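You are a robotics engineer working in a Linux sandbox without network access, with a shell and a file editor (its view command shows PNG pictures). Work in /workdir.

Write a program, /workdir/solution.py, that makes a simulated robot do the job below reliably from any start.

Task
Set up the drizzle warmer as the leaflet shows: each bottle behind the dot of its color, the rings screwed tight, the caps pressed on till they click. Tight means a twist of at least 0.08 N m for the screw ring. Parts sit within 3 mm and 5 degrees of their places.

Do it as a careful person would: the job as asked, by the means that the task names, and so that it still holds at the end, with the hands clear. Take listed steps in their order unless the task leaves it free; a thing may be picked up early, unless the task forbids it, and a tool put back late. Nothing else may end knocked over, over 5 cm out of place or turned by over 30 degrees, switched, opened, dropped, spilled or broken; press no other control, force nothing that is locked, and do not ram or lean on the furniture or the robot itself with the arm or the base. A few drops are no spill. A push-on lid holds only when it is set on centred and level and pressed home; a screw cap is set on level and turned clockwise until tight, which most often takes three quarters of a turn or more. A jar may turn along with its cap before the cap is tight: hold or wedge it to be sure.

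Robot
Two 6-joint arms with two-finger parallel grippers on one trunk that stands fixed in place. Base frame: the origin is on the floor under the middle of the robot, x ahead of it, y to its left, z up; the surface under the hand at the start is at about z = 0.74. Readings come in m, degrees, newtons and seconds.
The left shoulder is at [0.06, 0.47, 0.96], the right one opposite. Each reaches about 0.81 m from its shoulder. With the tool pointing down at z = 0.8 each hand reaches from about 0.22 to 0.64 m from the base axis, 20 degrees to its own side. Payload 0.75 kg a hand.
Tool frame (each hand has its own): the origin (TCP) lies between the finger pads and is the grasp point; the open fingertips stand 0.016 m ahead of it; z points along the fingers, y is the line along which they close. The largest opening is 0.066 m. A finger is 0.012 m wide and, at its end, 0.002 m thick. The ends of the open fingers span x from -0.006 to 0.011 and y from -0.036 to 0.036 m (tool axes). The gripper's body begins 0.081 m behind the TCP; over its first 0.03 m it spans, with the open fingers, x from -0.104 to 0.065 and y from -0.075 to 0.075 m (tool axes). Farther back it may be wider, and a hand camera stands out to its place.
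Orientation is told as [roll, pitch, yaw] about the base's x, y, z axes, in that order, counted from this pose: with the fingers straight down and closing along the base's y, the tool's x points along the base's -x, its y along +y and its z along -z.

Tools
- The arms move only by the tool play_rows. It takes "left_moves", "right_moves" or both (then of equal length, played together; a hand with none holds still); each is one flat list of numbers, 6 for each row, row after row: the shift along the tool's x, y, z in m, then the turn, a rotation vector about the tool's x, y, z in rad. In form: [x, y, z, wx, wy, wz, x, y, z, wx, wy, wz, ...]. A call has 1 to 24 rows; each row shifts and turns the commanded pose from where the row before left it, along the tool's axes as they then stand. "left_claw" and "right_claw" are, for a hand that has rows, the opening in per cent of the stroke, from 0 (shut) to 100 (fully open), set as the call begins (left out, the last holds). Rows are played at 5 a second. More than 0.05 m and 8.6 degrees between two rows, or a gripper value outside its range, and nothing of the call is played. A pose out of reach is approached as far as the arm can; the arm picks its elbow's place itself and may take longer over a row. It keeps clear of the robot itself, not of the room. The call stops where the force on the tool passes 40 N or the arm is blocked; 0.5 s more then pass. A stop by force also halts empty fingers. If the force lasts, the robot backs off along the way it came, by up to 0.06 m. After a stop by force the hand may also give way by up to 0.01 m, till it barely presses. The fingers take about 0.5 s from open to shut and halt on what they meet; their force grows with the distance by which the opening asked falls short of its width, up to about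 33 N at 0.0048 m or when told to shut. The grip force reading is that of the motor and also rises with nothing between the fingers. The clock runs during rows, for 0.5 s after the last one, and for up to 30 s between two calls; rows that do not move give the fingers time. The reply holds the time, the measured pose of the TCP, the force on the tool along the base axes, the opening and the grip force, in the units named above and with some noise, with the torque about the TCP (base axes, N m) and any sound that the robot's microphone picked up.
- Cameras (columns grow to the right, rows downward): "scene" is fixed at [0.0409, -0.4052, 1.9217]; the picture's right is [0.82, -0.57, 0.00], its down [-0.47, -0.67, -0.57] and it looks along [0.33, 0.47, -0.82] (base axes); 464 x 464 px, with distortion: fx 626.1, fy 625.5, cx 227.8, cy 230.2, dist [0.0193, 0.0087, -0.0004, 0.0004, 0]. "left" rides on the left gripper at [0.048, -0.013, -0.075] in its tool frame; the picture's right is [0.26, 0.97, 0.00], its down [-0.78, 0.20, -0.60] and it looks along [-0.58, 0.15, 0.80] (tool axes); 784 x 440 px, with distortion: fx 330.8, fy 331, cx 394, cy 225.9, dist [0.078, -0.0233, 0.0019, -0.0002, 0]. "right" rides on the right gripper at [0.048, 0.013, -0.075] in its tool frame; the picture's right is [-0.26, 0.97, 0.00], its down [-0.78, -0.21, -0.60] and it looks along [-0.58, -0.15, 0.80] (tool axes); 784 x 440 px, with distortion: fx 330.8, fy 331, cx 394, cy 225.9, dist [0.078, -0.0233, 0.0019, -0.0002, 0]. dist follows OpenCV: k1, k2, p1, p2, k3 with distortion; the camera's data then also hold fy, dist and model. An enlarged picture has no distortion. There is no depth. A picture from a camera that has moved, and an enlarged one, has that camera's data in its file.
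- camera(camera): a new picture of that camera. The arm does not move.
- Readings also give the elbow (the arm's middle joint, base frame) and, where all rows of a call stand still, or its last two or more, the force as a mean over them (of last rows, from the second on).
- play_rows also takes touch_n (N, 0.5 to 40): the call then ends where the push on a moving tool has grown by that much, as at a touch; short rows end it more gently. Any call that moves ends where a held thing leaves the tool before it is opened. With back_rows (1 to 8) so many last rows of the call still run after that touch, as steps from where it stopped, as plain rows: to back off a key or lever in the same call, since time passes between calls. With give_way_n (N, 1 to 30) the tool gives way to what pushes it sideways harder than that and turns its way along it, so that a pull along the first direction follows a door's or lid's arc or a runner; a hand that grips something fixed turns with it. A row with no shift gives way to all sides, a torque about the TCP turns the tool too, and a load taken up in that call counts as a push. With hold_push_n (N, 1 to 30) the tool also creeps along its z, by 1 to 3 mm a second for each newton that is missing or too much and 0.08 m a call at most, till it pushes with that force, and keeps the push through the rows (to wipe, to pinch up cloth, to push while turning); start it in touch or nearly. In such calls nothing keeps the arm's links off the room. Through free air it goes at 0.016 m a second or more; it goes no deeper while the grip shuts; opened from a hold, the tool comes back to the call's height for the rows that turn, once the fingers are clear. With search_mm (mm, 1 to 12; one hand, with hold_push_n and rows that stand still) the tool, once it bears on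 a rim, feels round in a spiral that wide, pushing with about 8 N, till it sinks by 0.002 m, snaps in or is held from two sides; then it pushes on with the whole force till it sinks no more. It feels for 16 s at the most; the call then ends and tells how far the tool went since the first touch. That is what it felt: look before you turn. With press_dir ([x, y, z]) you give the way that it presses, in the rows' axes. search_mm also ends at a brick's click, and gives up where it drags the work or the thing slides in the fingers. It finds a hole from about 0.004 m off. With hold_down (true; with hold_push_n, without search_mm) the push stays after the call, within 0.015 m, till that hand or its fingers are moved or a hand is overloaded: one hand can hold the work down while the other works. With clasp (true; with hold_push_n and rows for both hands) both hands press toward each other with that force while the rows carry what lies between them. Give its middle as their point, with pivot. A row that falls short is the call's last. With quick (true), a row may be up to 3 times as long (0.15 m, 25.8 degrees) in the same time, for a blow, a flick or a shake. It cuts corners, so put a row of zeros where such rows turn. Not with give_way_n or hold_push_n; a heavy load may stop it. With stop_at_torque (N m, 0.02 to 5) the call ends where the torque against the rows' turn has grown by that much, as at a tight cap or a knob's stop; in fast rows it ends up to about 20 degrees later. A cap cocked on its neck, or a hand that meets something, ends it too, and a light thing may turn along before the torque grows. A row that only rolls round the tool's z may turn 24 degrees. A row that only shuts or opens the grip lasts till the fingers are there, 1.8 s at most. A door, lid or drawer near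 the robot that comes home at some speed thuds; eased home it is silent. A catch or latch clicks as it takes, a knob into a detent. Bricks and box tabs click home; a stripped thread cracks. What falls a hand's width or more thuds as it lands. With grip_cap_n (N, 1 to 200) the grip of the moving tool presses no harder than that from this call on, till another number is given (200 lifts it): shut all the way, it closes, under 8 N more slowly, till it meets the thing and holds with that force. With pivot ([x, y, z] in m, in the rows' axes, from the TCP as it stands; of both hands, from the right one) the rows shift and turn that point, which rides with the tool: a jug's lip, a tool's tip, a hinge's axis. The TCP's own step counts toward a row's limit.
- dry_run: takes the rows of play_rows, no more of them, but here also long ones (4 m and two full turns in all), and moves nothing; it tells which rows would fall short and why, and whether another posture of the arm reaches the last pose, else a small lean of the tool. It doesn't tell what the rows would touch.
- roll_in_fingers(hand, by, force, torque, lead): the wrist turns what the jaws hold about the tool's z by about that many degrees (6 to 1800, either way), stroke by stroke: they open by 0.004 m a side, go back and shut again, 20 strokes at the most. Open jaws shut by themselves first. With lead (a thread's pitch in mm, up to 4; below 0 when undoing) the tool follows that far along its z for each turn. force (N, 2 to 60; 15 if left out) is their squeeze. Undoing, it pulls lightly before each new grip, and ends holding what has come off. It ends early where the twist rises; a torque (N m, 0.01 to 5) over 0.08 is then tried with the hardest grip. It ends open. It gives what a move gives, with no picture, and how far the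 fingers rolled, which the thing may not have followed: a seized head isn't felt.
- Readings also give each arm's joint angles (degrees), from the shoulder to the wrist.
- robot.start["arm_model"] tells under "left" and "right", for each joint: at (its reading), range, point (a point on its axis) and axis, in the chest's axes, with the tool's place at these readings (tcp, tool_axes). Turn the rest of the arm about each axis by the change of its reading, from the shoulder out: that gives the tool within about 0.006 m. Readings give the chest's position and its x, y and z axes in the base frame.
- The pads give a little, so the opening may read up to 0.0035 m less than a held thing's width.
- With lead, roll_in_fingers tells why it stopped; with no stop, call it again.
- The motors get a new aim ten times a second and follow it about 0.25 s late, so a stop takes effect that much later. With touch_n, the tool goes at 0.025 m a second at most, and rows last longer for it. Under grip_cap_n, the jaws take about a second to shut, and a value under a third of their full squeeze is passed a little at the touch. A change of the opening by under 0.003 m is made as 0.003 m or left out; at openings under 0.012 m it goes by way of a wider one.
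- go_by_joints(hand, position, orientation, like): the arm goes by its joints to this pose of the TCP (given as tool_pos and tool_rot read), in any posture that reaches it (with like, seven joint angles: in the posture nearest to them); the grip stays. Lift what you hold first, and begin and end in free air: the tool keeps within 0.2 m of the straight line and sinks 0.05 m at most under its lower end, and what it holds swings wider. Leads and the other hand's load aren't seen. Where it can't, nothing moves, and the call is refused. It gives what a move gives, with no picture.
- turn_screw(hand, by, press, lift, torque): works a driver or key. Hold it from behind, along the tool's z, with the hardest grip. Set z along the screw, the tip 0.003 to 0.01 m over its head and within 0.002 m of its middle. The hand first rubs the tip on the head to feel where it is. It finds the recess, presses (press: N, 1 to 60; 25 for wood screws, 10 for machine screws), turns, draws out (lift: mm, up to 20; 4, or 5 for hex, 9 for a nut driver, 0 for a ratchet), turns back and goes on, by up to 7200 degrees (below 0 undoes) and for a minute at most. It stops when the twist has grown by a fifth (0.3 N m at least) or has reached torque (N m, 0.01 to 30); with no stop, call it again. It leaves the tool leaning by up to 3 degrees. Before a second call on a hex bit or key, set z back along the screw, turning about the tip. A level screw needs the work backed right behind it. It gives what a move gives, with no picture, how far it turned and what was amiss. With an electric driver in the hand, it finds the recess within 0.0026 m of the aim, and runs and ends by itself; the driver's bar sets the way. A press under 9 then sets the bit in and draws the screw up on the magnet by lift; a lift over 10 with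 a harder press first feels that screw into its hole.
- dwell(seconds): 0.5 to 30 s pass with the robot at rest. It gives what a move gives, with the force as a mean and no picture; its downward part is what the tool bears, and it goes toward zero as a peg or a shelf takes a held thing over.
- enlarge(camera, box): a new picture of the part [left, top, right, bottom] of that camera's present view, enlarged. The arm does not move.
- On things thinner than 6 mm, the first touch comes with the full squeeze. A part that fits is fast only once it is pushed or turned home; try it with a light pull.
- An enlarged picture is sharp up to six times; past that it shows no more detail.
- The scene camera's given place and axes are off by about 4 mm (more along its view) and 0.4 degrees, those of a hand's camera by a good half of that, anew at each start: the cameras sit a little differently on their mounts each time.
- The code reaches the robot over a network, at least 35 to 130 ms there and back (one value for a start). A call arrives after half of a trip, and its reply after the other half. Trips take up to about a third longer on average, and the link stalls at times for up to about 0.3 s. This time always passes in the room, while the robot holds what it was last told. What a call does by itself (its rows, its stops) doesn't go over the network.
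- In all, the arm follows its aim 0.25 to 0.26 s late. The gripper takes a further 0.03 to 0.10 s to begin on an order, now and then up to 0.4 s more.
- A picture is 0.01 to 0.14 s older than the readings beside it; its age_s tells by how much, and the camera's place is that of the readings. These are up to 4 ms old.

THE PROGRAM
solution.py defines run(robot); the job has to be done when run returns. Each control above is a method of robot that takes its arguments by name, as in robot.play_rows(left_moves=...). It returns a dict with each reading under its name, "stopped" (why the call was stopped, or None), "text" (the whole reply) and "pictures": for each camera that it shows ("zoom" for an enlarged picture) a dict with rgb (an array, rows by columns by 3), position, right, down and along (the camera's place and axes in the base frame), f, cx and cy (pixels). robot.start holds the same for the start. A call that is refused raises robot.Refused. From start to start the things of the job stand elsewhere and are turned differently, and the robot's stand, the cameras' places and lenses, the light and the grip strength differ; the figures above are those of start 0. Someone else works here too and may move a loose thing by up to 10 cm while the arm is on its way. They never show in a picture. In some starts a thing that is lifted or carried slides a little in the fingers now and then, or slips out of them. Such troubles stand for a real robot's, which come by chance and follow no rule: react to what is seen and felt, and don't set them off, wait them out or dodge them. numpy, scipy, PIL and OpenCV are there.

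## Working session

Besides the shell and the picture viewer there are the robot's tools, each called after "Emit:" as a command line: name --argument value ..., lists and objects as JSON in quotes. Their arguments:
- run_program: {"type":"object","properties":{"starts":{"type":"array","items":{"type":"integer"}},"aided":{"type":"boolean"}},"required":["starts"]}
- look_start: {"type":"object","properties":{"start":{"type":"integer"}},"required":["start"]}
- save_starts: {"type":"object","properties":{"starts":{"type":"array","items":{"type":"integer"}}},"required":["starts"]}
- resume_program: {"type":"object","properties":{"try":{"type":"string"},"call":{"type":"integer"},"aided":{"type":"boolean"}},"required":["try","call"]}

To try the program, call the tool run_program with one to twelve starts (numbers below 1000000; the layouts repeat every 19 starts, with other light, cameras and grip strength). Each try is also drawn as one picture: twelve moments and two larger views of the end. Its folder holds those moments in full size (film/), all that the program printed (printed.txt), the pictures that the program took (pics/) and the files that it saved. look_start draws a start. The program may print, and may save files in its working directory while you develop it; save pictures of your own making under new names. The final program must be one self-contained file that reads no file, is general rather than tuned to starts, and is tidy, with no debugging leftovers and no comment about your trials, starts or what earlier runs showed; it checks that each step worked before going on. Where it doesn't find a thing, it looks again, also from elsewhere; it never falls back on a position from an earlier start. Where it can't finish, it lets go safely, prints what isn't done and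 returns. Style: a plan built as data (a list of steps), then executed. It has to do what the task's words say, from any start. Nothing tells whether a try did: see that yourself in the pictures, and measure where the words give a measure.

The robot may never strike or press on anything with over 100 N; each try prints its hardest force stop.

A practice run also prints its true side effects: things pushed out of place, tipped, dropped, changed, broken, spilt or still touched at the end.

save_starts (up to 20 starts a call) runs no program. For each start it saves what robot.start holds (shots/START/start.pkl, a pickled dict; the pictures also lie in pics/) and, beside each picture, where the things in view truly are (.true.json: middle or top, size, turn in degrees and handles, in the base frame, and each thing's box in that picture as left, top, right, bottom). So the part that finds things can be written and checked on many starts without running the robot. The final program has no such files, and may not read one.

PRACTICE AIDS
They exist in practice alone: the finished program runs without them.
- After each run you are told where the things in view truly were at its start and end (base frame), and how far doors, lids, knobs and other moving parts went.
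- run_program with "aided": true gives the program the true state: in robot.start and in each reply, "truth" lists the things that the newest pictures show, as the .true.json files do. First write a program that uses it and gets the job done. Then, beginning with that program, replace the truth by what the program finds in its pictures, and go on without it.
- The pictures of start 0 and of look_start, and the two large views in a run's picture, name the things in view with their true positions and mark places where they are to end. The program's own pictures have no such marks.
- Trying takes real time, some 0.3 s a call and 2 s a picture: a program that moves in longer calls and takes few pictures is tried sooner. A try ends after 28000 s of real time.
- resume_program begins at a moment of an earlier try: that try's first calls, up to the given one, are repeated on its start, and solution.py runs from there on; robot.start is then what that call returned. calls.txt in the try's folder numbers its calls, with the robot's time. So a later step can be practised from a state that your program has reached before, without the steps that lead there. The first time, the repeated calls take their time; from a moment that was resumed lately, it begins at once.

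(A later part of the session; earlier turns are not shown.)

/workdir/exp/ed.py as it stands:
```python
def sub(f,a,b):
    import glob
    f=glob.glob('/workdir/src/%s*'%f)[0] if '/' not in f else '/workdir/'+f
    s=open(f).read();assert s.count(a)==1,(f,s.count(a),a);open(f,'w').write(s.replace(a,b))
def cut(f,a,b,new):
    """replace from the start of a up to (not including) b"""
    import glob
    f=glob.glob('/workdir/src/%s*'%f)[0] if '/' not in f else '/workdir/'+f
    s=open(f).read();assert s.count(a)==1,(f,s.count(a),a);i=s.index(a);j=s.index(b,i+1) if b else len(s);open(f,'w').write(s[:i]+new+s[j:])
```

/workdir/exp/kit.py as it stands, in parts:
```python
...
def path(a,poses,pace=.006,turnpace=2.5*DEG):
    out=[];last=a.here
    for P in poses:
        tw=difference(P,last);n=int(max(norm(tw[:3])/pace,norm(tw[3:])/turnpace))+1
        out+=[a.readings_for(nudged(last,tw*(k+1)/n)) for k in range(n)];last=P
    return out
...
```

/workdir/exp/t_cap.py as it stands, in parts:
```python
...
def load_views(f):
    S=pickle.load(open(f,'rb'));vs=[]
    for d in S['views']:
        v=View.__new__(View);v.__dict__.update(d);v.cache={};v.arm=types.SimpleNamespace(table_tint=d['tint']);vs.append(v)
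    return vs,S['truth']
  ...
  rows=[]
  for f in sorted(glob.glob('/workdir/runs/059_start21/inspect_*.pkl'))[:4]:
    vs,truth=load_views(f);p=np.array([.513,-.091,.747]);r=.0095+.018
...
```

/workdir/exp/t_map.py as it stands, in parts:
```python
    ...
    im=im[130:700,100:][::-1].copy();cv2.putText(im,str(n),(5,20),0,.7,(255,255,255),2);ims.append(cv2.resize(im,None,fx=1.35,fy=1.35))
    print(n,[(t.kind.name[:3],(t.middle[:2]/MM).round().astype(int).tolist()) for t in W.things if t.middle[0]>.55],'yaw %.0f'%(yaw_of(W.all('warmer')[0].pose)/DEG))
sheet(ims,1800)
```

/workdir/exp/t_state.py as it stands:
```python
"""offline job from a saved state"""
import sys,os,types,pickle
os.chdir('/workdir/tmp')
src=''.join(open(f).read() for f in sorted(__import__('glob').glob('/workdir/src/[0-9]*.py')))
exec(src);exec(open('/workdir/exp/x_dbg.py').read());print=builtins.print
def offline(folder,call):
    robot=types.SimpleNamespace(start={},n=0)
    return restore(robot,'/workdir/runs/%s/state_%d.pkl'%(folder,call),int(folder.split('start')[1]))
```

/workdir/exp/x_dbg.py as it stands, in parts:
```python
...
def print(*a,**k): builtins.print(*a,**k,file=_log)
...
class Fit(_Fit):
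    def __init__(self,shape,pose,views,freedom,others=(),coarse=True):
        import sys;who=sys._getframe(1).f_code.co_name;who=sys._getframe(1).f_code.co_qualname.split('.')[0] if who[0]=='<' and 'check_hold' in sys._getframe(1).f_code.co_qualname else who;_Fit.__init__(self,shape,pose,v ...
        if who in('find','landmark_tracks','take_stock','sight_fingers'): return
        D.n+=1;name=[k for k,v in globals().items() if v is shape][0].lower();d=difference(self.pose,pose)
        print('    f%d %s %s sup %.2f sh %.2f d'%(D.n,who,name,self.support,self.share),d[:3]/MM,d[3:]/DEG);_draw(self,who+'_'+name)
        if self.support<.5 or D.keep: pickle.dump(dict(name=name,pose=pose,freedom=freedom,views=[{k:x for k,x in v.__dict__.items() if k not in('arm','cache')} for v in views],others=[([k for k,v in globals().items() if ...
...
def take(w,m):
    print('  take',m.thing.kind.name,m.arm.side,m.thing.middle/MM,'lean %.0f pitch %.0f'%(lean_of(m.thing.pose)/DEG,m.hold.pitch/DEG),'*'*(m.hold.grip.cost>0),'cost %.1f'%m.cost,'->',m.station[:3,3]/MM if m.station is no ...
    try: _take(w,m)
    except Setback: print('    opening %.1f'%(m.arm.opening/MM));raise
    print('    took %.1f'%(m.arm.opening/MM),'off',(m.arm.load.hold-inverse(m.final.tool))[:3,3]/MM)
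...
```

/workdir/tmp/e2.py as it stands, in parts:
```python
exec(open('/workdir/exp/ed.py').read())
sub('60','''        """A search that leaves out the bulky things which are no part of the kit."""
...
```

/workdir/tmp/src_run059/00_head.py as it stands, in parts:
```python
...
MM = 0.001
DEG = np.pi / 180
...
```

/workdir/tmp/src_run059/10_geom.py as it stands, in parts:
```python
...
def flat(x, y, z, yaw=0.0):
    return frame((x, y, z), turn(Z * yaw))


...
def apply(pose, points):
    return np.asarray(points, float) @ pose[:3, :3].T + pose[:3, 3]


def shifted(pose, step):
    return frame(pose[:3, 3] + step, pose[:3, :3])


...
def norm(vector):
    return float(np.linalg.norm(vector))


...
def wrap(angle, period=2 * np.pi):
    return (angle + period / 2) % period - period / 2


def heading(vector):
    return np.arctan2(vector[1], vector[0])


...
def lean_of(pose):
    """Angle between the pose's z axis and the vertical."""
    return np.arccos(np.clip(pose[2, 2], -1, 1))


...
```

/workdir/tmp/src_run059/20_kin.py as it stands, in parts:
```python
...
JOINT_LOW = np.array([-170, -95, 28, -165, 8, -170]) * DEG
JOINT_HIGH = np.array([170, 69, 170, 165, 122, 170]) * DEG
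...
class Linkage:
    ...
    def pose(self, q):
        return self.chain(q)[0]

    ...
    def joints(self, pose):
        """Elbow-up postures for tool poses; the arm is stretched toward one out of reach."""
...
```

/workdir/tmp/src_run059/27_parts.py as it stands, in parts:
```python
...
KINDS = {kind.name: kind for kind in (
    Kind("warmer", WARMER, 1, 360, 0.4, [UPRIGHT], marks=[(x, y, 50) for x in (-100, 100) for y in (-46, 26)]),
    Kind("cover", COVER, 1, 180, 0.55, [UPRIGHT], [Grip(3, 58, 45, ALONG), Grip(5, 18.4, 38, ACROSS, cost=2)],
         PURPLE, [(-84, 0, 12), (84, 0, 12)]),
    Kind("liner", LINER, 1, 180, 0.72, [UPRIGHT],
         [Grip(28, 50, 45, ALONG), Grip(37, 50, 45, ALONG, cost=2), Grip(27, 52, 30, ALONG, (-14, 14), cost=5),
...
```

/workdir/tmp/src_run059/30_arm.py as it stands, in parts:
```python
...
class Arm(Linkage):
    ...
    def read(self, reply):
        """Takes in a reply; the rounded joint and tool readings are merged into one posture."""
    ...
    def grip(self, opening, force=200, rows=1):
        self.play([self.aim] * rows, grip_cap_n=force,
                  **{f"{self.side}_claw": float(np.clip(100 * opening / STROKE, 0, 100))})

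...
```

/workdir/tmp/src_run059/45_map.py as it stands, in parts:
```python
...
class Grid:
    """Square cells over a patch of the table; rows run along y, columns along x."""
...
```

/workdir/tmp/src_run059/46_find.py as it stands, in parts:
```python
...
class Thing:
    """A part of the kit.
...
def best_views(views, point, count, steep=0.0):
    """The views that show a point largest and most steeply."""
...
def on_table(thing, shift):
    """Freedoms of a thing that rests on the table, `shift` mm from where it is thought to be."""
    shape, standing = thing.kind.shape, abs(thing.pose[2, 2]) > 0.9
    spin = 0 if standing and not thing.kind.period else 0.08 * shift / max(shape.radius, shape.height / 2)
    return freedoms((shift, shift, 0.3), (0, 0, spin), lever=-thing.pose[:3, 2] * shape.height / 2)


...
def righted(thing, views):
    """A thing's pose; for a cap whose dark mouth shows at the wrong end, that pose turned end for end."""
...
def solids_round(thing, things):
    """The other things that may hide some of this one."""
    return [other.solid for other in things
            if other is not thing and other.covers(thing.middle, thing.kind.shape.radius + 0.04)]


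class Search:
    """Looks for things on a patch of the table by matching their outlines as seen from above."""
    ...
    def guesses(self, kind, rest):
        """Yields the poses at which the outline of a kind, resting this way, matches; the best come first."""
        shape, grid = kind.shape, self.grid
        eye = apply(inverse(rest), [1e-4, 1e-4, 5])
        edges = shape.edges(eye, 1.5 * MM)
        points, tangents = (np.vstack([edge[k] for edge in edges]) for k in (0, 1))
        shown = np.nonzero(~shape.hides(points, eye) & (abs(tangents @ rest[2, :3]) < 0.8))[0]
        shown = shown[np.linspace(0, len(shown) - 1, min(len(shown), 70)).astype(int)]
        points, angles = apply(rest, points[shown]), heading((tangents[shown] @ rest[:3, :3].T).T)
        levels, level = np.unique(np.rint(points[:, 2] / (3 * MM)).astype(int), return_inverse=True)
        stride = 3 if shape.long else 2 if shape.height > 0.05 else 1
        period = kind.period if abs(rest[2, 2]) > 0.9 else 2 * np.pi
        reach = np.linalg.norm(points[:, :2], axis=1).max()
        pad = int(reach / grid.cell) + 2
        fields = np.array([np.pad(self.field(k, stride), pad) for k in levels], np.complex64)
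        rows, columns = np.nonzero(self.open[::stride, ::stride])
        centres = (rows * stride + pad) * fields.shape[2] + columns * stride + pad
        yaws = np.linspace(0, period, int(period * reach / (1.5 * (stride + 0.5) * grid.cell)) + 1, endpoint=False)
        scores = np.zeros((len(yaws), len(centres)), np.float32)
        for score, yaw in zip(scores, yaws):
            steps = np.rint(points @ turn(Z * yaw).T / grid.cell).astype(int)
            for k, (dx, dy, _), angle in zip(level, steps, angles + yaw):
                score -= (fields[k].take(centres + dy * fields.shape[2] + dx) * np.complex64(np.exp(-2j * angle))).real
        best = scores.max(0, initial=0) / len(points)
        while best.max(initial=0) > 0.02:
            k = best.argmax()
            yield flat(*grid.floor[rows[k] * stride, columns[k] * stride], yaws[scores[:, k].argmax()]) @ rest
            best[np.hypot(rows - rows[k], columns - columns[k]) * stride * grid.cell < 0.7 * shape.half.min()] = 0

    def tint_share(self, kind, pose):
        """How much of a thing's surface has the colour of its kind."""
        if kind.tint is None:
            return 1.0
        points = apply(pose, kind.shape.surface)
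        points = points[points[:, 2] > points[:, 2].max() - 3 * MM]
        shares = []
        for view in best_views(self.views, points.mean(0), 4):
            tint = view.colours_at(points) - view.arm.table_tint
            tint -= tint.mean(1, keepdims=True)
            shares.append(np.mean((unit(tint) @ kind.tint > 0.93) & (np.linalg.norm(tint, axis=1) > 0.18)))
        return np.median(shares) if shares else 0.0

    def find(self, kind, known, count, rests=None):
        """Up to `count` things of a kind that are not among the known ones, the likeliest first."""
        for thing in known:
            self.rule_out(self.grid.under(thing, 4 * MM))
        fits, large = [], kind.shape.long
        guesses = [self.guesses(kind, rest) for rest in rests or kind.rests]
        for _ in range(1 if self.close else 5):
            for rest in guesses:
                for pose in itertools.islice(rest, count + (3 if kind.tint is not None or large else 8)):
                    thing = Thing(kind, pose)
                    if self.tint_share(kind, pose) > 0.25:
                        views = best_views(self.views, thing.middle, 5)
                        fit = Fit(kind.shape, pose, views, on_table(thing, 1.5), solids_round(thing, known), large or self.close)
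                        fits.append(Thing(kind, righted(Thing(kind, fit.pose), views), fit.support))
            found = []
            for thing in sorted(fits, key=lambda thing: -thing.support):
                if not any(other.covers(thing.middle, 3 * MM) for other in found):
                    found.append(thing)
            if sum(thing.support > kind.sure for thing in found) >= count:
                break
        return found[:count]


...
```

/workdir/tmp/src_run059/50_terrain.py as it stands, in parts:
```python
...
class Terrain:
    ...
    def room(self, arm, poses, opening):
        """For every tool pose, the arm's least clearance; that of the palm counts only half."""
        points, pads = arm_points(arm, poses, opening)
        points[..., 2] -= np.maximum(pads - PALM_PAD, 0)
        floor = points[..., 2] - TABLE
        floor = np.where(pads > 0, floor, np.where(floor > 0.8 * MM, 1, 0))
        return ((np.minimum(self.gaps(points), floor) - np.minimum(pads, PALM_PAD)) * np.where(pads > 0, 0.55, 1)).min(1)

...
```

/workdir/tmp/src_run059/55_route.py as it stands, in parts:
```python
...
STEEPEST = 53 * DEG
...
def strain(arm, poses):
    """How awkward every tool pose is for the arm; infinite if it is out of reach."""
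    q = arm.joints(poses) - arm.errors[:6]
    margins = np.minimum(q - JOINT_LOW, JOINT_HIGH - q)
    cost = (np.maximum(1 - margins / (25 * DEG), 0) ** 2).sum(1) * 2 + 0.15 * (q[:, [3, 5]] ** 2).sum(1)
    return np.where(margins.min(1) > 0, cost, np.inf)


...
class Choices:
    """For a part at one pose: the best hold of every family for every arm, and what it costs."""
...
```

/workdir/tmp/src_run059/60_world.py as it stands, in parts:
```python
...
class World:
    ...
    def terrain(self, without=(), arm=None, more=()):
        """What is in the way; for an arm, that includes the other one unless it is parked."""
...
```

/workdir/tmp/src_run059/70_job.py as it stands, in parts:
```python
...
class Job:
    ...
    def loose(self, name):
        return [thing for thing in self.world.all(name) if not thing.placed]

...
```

View /workdir/tmp/m1.png

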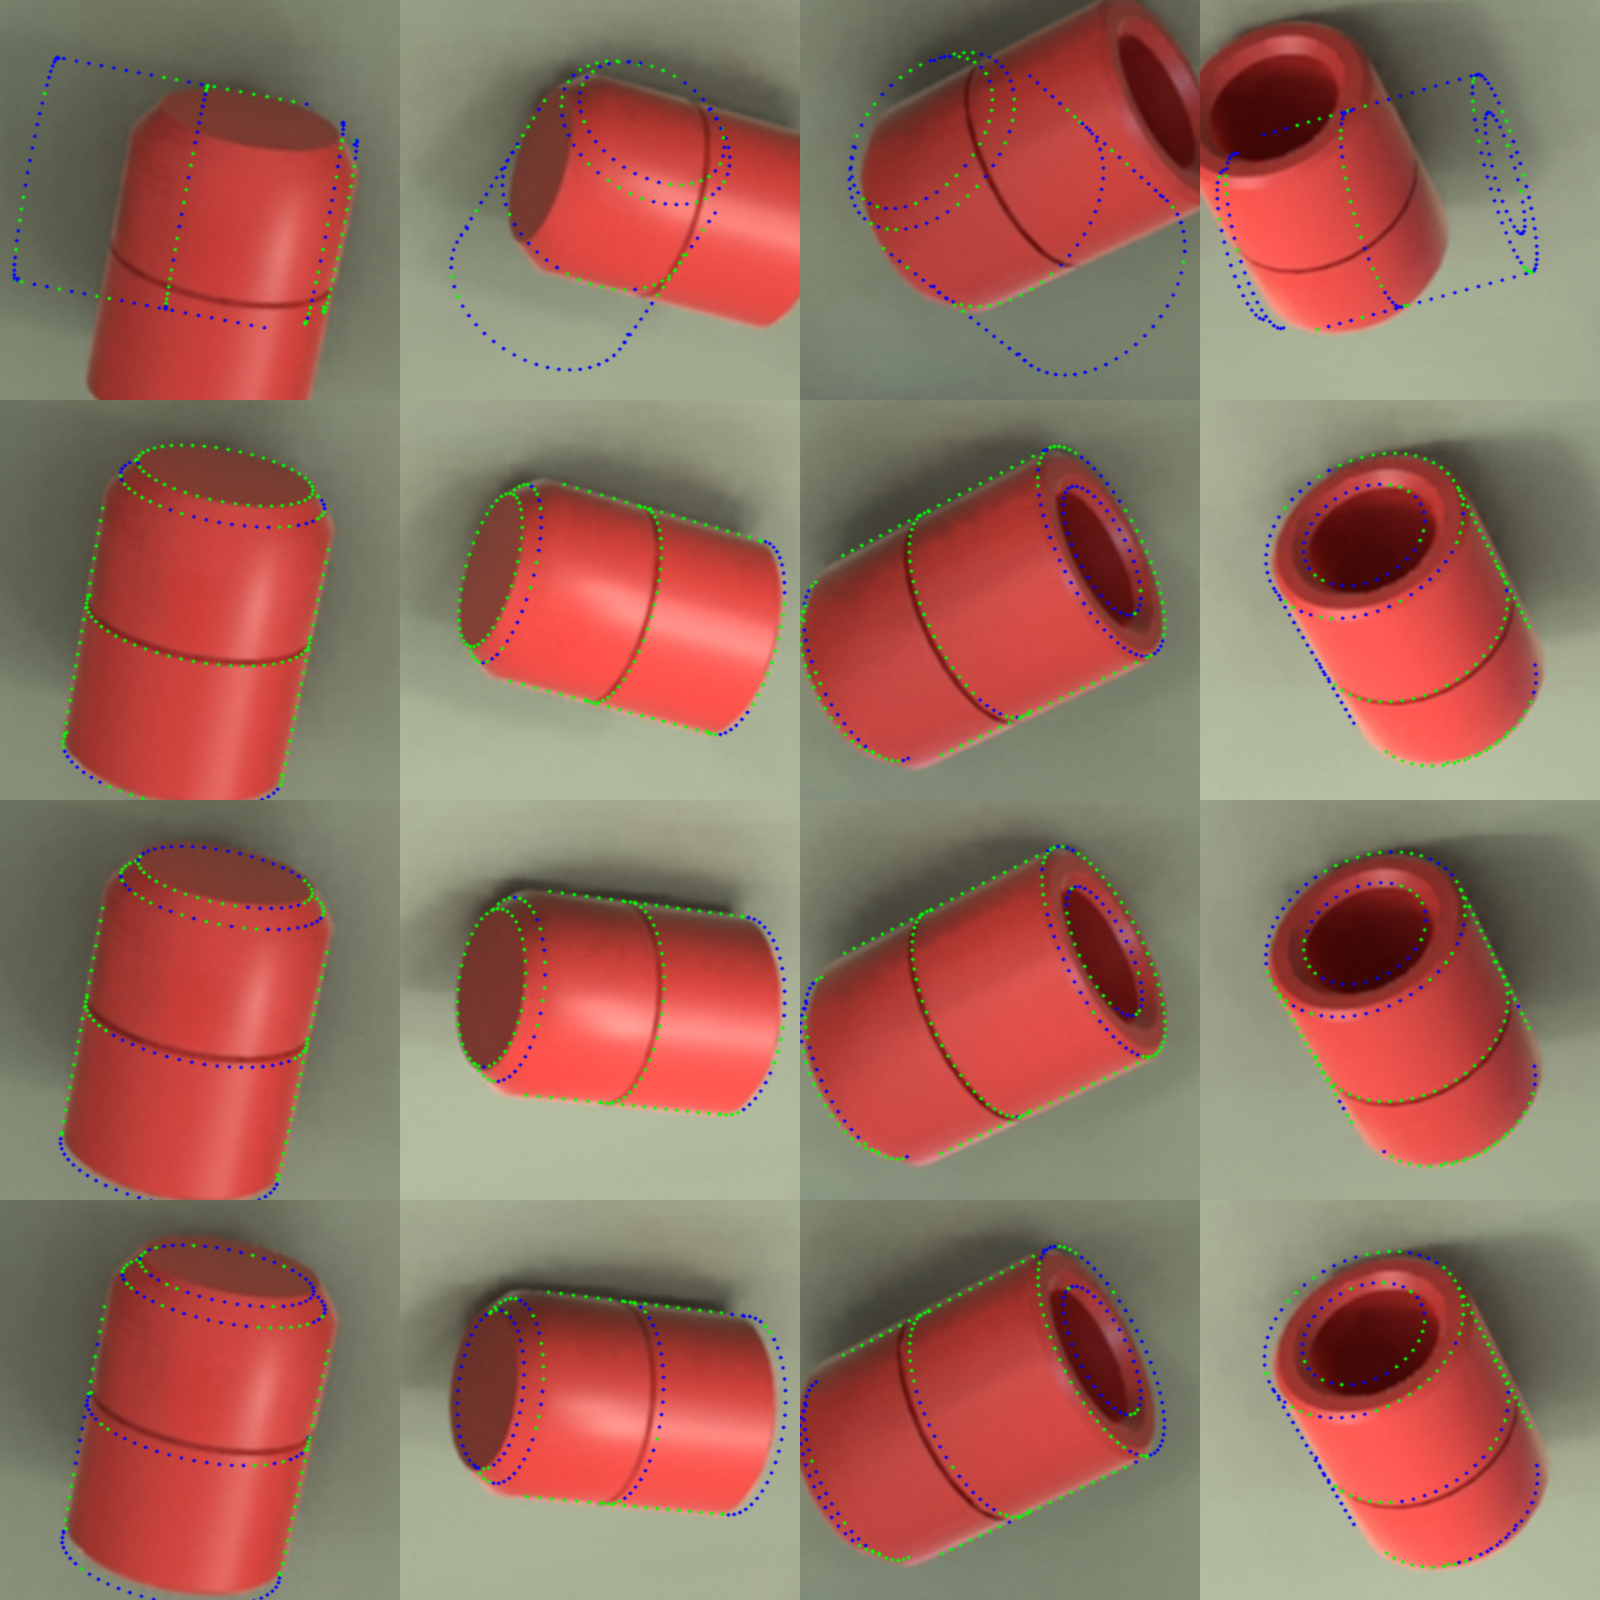

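```bash
cd /workdir && cat > tmp/e3.py <<'E'
exec(open('/workdir/exp/ed.py').read())
cut('46','''        best = scores.max(0, initial=0) / len(points)
''','''    def tint_share''','''        best = scores.max(0, initial=0)
        while best.max(initial=0) > 0.02 * len(points):
            k = best.argmax()
            yaw = yaws[scores[:, k].argmax()]
            yield flat(*grid.floor[rows[k] * stride, columns[k] * stride], yaw) @ rest
            near = np.hypot(rows - rows[k], columns - columns[k]) * stride * grid.cell < 0.7 * shape.half.min()
            scores[np.ix_(abs(wrap(yaws - yaw)) < (45 * DEG if self.close else np.inf), near)] = 0
            best[near] = scores[:, near].max(0)

''')
cut('46','''        fits, large = [], kind.shape.long
''','''            found = []''','''        fits, guesses = [], [self.guesses(kind, rest) for rest in rests or kind.rests]
        spare = 3 if kind.shape.long or kind.tint is not None and not self.close else 8
        for _ in range(1 if self.close else 5):
            fits += [self.fitted(Thing(kind, pose), known) for rest in guesses for pose in itertools.islice(rest, count + spare)
                     if self.tint_share(kind, pose) > 0.25]
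''')
sub('46','''    def find(self, kind, known''','''    def fitted(self, guess, known):
        """The thing that fits the views best near a guess."""
        views, shape = best_views(self.views, guess.middle, 5), guess.kind.shape
        for _ in range(2):
            fit = Fit(shape, guess.pose, views, on_table(guess, 1.5), solids_round(guess, known), shape.long or self.close)
            guess = Thing(guess.kind, righted(Thing(guess.kind, fit.pose), views), fit.support)
            if guess.pose is fit.pose:
                break
        return guess

    def find(self, kind, known''')
E
cp -r src tmp/src_before_e3; python tmp/e3.py; sed -i "s/if who in('find',/if who in('find','fitted',/" exp/x_dbg.py; grep -n "def wrap" -A4 src/10_geom.py
cat > exp/t_cap2.py <<'E'
__name__='x';exec(open('/workdir/exp/t_cap.py').read())
import re,time
Fit=_Fit;Search.find=Search.find.__closure__[[c.cell_contents.__name__ if callable(c.cell_contents) else '' for c in Search.find.__closure__].index('find')].cell_contents
for log in sorted(glob.glob('/workdir/runs/0[45]*/log.txt')):
    d=os.path.dirname(log)
    m=re.findall(r'inspect (\w+) \[([-\d. ]+)\] False',open(log).read())
    fs=sorted(glob.glob(d+'/inspect_*.pkl'),key=lambda f:int(f.split('_')[-1][:-4]))
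    if len(m)!=len(fs): continue
    for (name,p),f in zip(m,fs):
        if name not in('cap','nozzle','ring'): continue
        p=np.array(p.split(),float)*MM;k=KINDS[name];r=max(k.shape.radius,k.shape.height/2)+.018
        vs,truth=load_views(f);t0=time.process_time()
        found=Search(vs,Grid(p-r,p+r,.7*MM)).find(k,[],1)
        print(f[14:],name,p/MM,[('%.2f'%t.support,t.middle/MM,'lean %.0f'%(lean_of(t.pose)/DEG),'yaw %.0f'%(heading(t.pose[:3,2])/DEG)) for t in found],'%.1fs'%(time.process_time()-t0),[(x['centre'],x['tilt']) for x in truth or [] if name in x['name'] and norm(np.array(x['centre'])-p)<.03],flush=True)
E
python exp/t_cap2.py
```

```text
60:def wrap(angle, period=2 * np.pi):
61-    return (angle + period / 2) % period - period / 2
62-
63-
64-def heading(vector):
048_start0/inspect_632.pkl ring [ 393.5   77.4  746.9] [] 0.7s []
048_start14/inspect_557.pkl ring [269.0 -69.1 746.9] [] 0.7s []
048_start15/inspect_60.pkl cap [ 643.4 -195.0  747.0] [('0.68', array([ 642.5, -200.4,  747.0]), 'lean 90', 'yaw -60')] 4.4s []
048_start15/inspect_78.pkl cap [ 642.0 -197.0  749.5] [('0.71', array([ 642.3, -200.2,  747.1]), 'lean 90', 'yaw -60')] 4.3s []
048_start18/inspect_645.pkl ring [419.0 -41.0 747.0] [] 0.6s []
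055_start21/inspect_64.pkl cap [512.4 -91.4 747.0] [('0.66', array([512.9, -91.1, 746.8]), 'lean 90', 'yaw -24')] 3.1s []
055_start22/inspect_843.pkl ring [ 265.2 -104.3  747.0] [] 0.7s []
055_start31/inspect_1162.pkl cap [427.8 -95.3 749.5] [] 0.6s []
055_start34/inspect_59.pkl cap [ 637.1 -199.6  749.5] [('0.56', array([ 640.0, -198.5,  746.3]), 'lean 90', 'yaw -59')] 4.0s []
055_start34/inspect_760.pkl nozzle [ 650.8  112.5  886.5] [] 0.6s []
055_start34/inspect_788.pkl nozzle [ 738.4  156.0  747.8] [('0.32', array([ 765.5,  161.6,  747.9]), 'lean 105', 'yaw -103')] 3.4s []
055_start34/inspect_824.pkl nozzle [ 741.2  127.9  748.0] [('0.50', array([ 747.3,  153.3,  747.8]), 'lean 105', 'yaw 93')] 1.5s []
055_start34/inspect_834.pkl nozzle [ 649.9  111.3  876.6] [] 0.5s []
055_start34/inspect_859.pkl nozzle [ 742.0   90.1  747.8] [('0.33', array([ 716.7,  103.1,  747.8]), 'lean 105', 'yaw -91')] 3.2s []
055_start35/inspect_86.pkl cap [ 292.8   70.3  749.5] [('0.59', array([ 291.7,   73.9,  747.3]), 'lean 90', 'yaw 110')] 4.7s []
055_start35/inspect_162.pkl cap [ 291.0   76.4  749.5] [('0.62', array([ 291.8,   73.9,  747.5]), 'lean 90', 'yaw 111')] 5.0s []
059_start20/inspect_105.pkl cap [342.6 -97.6 747.0] [('0.72', array([ 339.8, -103.1,  746.6]), 'lean 90', 'yaw -76')] 4.1s []
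059_start21/inspect_88.pkl cap [512.6 -91.3 746.9] [('0.73', array([513.2, -91.1, 746.9]), 'lean 90', 'yaw -24')] 4.0s []
059_start21/inspect_117.pkl cap [512.4 -91.0 747.0] [('0.71', array([513.1, -90.9, 746.9]), 'lean 90', 'yaw -24')] 4.3s []
059_start21/inspect_205.pkl cap [511.8 -91.2 747.0] [('0.68', array([512.7, -91.1, 747.3]), 'lean 90', 'yaw -24')] 4.3s []
059_start21/inspect_298.pkl cap [513.3 -90.7 746.9] [('0.74', array([513.9, -91.1, 746.8]), 'lean 90', 'yaw -25')] 3.3s []
059_start21/inspect_329.pkl cap [513.2 -91.1 746.9] [('0.69', array([513.7, -91.0, 746.8]), 'lean 90', 'yaw -24')] 2.8s []
059_start21/inspect_419.pkl cap [513.5 -90.8 746.9] [('0.74', array([514.0, -91.2, 746.7]), 'lean 90', 'yaw -25')] 3.1s []
059_start24/inspect_87.pkl cap [479.9 -77.5 747.0] [] 0.5s []
059_start28/inspect_386.pkl nozzle [411.8 -10.9 756.5] [] 0.6s []
```

```bash
cd /workdir && cat > exp/t_th.py <<'E'
exec(open('/workdir/exp/t_state.py').read())
np.set_printoptions(precision=3)
def show(folder,call,name,ai,roll=5):
    job=offline(folder,call);w=job.world
    p=job.loose(name)[0];p.lost=False
    print('wall',w.wall,'foot',p.pose[:3,3],'top',apply(p.pose,Z*p.kind.shape.height))
    T=w.terrain([p])
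    c=Choices(w.arms,p.kind,p.pose,T,.05);print(c.cost.min(1))
    tools=p.pose@p.kind.tools
    level=(-tools[:,2,2]>np.cos(STEEPEST+8*DEG))&(abs(tools[:,2,1])<np.sin(roll*DEG))
    a=w.arms[ai]
    for k in np.nonzero(level)[0]:
        h=p.kind.holds[k];t=tools[k:k+1];s=strain(a,t)[0];r=T.room(a,t,h.grip.opening)[0]/MM
        if r>-4: print('*'*h.grip.makeshift,round(h.facing/DEG),round(h.pitch/DEG),'tilt %.0f roll %.0f strain %.1f %.1f room %.1f'%(np.arccos(-t[0,2,2])/DEG,np.arcsin(t[0,2,1])/DEG,s,strain(a,np.array([shifted(t[0],Z*.05)]))[0],r),(a.joints(t)[0]/DEG).round() if r>0 and h.grip.makeshift else '')
show('059_start34',2032,'cap',1)
show('059_start36',1704,'thermometer',0,31)
print(JOINT_LOW/DEG,JOINT_HIGH/DEG)
E
python exp/t_th.py; cat src/20_kin.py
```

```text
wall 0.6475000000000001 foot [ 0.637 -0.193  0.747] top [ 0.647 -0.209  0.747]
[ inf  inf]
 0 45 tilt 45 roll 0 strain inf inf room -2.6 
 0 52 tilt 38 roll 0 strain inf inf room -0.6 
 0 60 tilt 30 roll 0 strain inf inf room -0.6 
 0 68 tilt 23 roll 0 strain inf inf room 3.8 
 0 75 tilt 15 roll 0 strain inf inf room 4.0 
 0 82 tilt 8 roll 0 strain inf inf room 8.5 
 0 90 tilt 0 roll 0 strain inf inf room 10.0 
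 0 98 tilt 8 roll 0 strain inf inf room 15.1 
 0 105 tilt 15 roll 0 strain inf inf room 20.4 
 0 112 tilt 23 roll 0 strain inf inf room 22.5 
 0 120 tilt 30 roll 0 strain inf inf room 29.2 
 0 128 tilt 38 roll 0 strain inf inf room 22.8 
 0 135 tilt 45 roll 0 strain inf inf room 16.0 
 0 142 tilt 52 roll 0 strain inf inf room 8.9 
 0 150 tilt 60 roll 0 strain inf inf room 1.1 
 180 -135 tilt 45 roll 0 strain inf inf room -2.6 
 180 -128 tilt 38 roll 0 strain inf inf room 9.4 
 180 -120 tilt 30 roll 0 strain inf inf room 21.2 
 180 -112 tilt 23 roll 0 strain inf inf room 28.5 
 180 -105 tilt 15 roll 0 strain inf inf room 22.5 
 180 -98 tilt 8 roll 0 strain inf inf room 18.5 
 180 -90 tilt 0 roll 0 strain inf inf room 15.0 
 180 -82 tilt 8 roll 0 strain inf inf room 12.1 
 180 -75 tilt 15 roll 0 strain inf inf room 7.2 
 180 -68 tilt 23 roll 0 strain inf inf room 6.2 
 180 -60 tilt 30 roll 0 strain inf inf room 1.1 
 180 -52 tilt 38 roll 0 strain inf inf room -0.6 
 180 -45 tilt 45 roll 0 strain inf inf room -0.6 
 180 -38 tilt 52 roll 0 strain inf inf room -0.6 
 180 -30 tilt 60 roll 0 strain inf inf room -0.6 
* 210 0 tilt 60 roll 0 strain inf inf room 1.1 [ 26.000  86.000  11.000  -7.000 143.000 172.000]
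* 218 0 tilt 52 roll 0 strain inf inf room 8.0 [ 26.000  84.000  11.000  -6.000 137.000 173.000]
* 225 0 tilt 45 roll 0 strain inf inf room 16.0 [ 26.000  83.000  11.000  -5.000 130.000 173.000]
* 232 0 tilt 38 roll 0 strain inf inf room 22.8 [ 26.000  82.000  11.000  -4.000 124.000 174.000]
* 240 0 tilt 30 roll 0 strain inf inf room 29.2 [ 26.000  81.000  11.000  -3.000 118.000 174.000]
* 248 0 tilt 22 roll 0 strain inf inf room 26.8 [ 25.000  80.000  11.000  -2.000 111.000 174.000]
* 255 0 tilt 15 roll 0 strain inf inf room 22.5 [ 25.000  79.000  11.000  -2.000 104.000 174.000]
* 262 0 tilt 8 roll 0 strain inf inf room 19.2 [ 25.000  79.000  11.000  -1.000  97.000 174.000]
* 270 0 tilt 0 roll 0 strain inf inf room 15.0 [ 25.000  79.000  11.000  -0.000  90.000 174.000]
* 278 0 tilt 7 roll 0 strain inf inf room 11.5 [  24.000   79.000   11.000    1.000   82.000  173.000]
* 285 0 tilt 15 roll 0 strain inf inf room 4.0 [  24.000   64.000   43.000    2.000   58.000  172.000]
* 292 0 tilt 23 roll 0 strain 3.8 3.5 room 0.0 
* 300 0 tilt 30 roll 0 strain 3.0 2.8 room 0.0 
* 308 0 tilt 38 roll 0 strain 2.7 2.4 room -0.6 
* 315 0 tilt 45 roll 0 strain inf 2.8 room -2.6 
wall 0.66 foot [ 0.506  0.588  0.741] top [ 0.453  0.646  0.756]
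[ inf  inf]
 150 -120 tilt 50 roll 29 strain 0.1 0.1 room -3.0 
 150 -112 tilt 44 roll 29 strain 0.1 0.1 room 3.7 
 150 -105 tilt 39 roll 29 strain 0.2 0.1 room 3.3 
 150 -98 tilt 35 roll 29 strain 0.2 0.1 room 3.0 
 150 -90 tilt 32 roll 29 strain 0.5 0.2 room -1.3 
 158 -120 tilt 46 roll 22 strain 0.1 0.1 room 0.3 
 158 -112 tilt 40 roll 22 strain 0.1 0.1 room 2.6 
 158 -105 tilt 34 roll 22 strain 0.1 0.1 room 2.2 
 158 -98 tilt 29 roll 22 strain 0.1 0.1 room -2.0 
 165 -120 tilt 43 roll 15 strain 0.1 0.1 room 2.1 
 165 -112 tilt 36 roll 15 strain 0.1 0.1 room 1.6 
 165 -105 tilt 30 roll 15 strain 0.1 0.1 room -3.0 
 172 -120 tilt 41 roll 7 strain 0.1 0.1 room 0.4 
 172 -112 tilt 34 roll 7 strain 0.1 0.1 room -4.0 
 180 -128 tilt 48 roll 0 strain 0.4 0.2 room -3.1 
 330 105 tilt 39 roll -29 strain inf inf room -2.7 
 330 112 tilt 44 roll -29 strain inf inf room 3.6 
 330 120 tilt 50 roll -29 strain inf inf room 4.2 
 330 128 tilt 56 roll -29 strain inf inf room 4.2 
 338 112 tilt 40 roll -22 strain 2.8 2.0 room 0.7 
 338 120 tilt 46 roll -22 strain 3.0 2.2 room 3.0 
 338 128 tilt 53 roll -22 strain 3.1 2.4 room 3.6 
 345 120 tilt 43 roll -15 strain 1.6 1.3 room 2.1 
 345 128 tilt 50 roll -15 strain 1.8 1.4 room 2.6 
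 352 128 tilt 49 roll -7 strain 1.2 1.0 room 1.7 
[-170.000  -95.000   28.000 -165.000    8.000 -170.000] [ 170.000   69.000  170.000  165.000  122.000  170.000]
# ---------------------------------------------------------------------------------------------
# Arm kinematics
# ---------------------------------------------------------------------------------------------

UPPER_ARM = np.array([0.05955, 0.0, 0.3])
FOREARM = 0.3
HAND = 0.1997
FULL_SPAN = 0.6
JOINT_LOW = np.array([-170, -95, 28, -165, 8, -170]) * DEG
JOINT_HIGH = np.array([170, 69, 170, 165, 122, 170]) * DEG
LUMPED_MASSES = (1.0, 0.8, 0.9)


class Linkage:
    """Joints: azimuth, shoulder, elbow, forearm roll, wrist pitch, tool spin."""

    def __init__(self, shoulder):
        self.shoulder = np.asarray(shoulder, float)

    def chain(self, q):
        """Tool pose, and the axis and a point of every joint."""
        base = turn(Z * q[0])
        elbow = self.shoulder + base @ turn(Y * q[1]) @ UPPER_ARM
        forearm = base @ turn(Y * (q[1] + q[2]))
        wrist = elbow + forearm[:, 2] * FOREARM
        rolled = forearm @ turn(Z * q[3])
        tool = rolled @ turn(Y * q[4]) @ turn(Z * q[5])
        axes = np.array([Z, base[:, 1], base[:, 1], forearm[:, 2], rolled[:, 1], tool[:, 2]])
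        points = np.array([self.shoulder, self.shoulder, elbow, wrist, wrist, wrist])
        return frame(wrist + tool[:, 2] * HAND, tool), axes, points

    def pose(self, q):
        return self.chain(q)[0]

    def jacobian(self, q):
        tool, axes, points = self.chain(q)
        return np.vstack([np.cross(axes, tool[:3, 3] - points).T, axes.T])

    def gravity(self, q):
        """Rough torque of the arm's own weight on every joint."""
        tool, axes, points = self.chain(q)
        places = (points[2], points[3], points[3] + tool[:3, 2] * HAND / 2)
        torque = np.zeros(6)
        for mass, place, joints in zip(LUMPED_MASSES, places, (2, 3, 6)):
            torque[:joints] -= 9.8 * mass * np.cross(axes, place - points)[:joints, 2]
        return torque

    def wrist(self, pose):
        return pose[..., :3, 3] - HAND * pose[..., :3, 2]

    def elbow(self, q):
        return self.shoulder + Rotation.from_euler("ZY", q[..., :2]).apply(UPPER_ARM)

    def joints(self, pose):
        """Elbow-up postures for tool poses; the arm is stretched toward one out of reach."""
        x, y, z = (self.wrist(pose) - self.shoulder).T
        upper, bend = norm(UPPER_ARM), np.arctan2(UPPER_ARM[0], UPPER_ARM[2])
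        span = np.clip(np.sqrt(x * x + y * y + z * z), 0.02, upper + FOREARM - 1e-6)
        azimuth = np.arctan2(y, x)
        shoulder = (np.arctan2(np.hypot(x, y), z) - bend
                    - np.arccos((upper ** 2 + span ** 2 - FOREARM ** 2) / (2 * upper * span)))
        elbow = np.arccos((span ** 2 - upper ** 2 - FOREARM ** 2) / (2 * upper * FOREARM)) + bend
        forearm = Rotation.from_euler("ZY", np.stack([azimuth, shoulder + elbow], -1))
        wrist = forearm.inv().as_matrix() @ pose[..., :3, :3]
        return np.stack([azimuth, shoulder, elbow, np.arctan2(wrist[..., 1, 2], wrist[..., 0, 2]),
                         np.arccos(np.clip(wrist[..., 2, 2], -1, 1)),
                         np.arctan2(wrist[..., 2, 1], -wrist[..., 2, 0])], -1)

    def within_reach(self, pose):
        """The pose, drawn in toward the shoulder if it is too far out."""
        reach = self.wrist(pose) - self.shoulder
        excess = norm(reach[:2]) - np.sqrt(max(FULL_SPAN ** 2 - reach[2] ** 2, 0))
        return shifted(pose, -unit(reach * [1, 1, 0]) * max(excess, 0))
```

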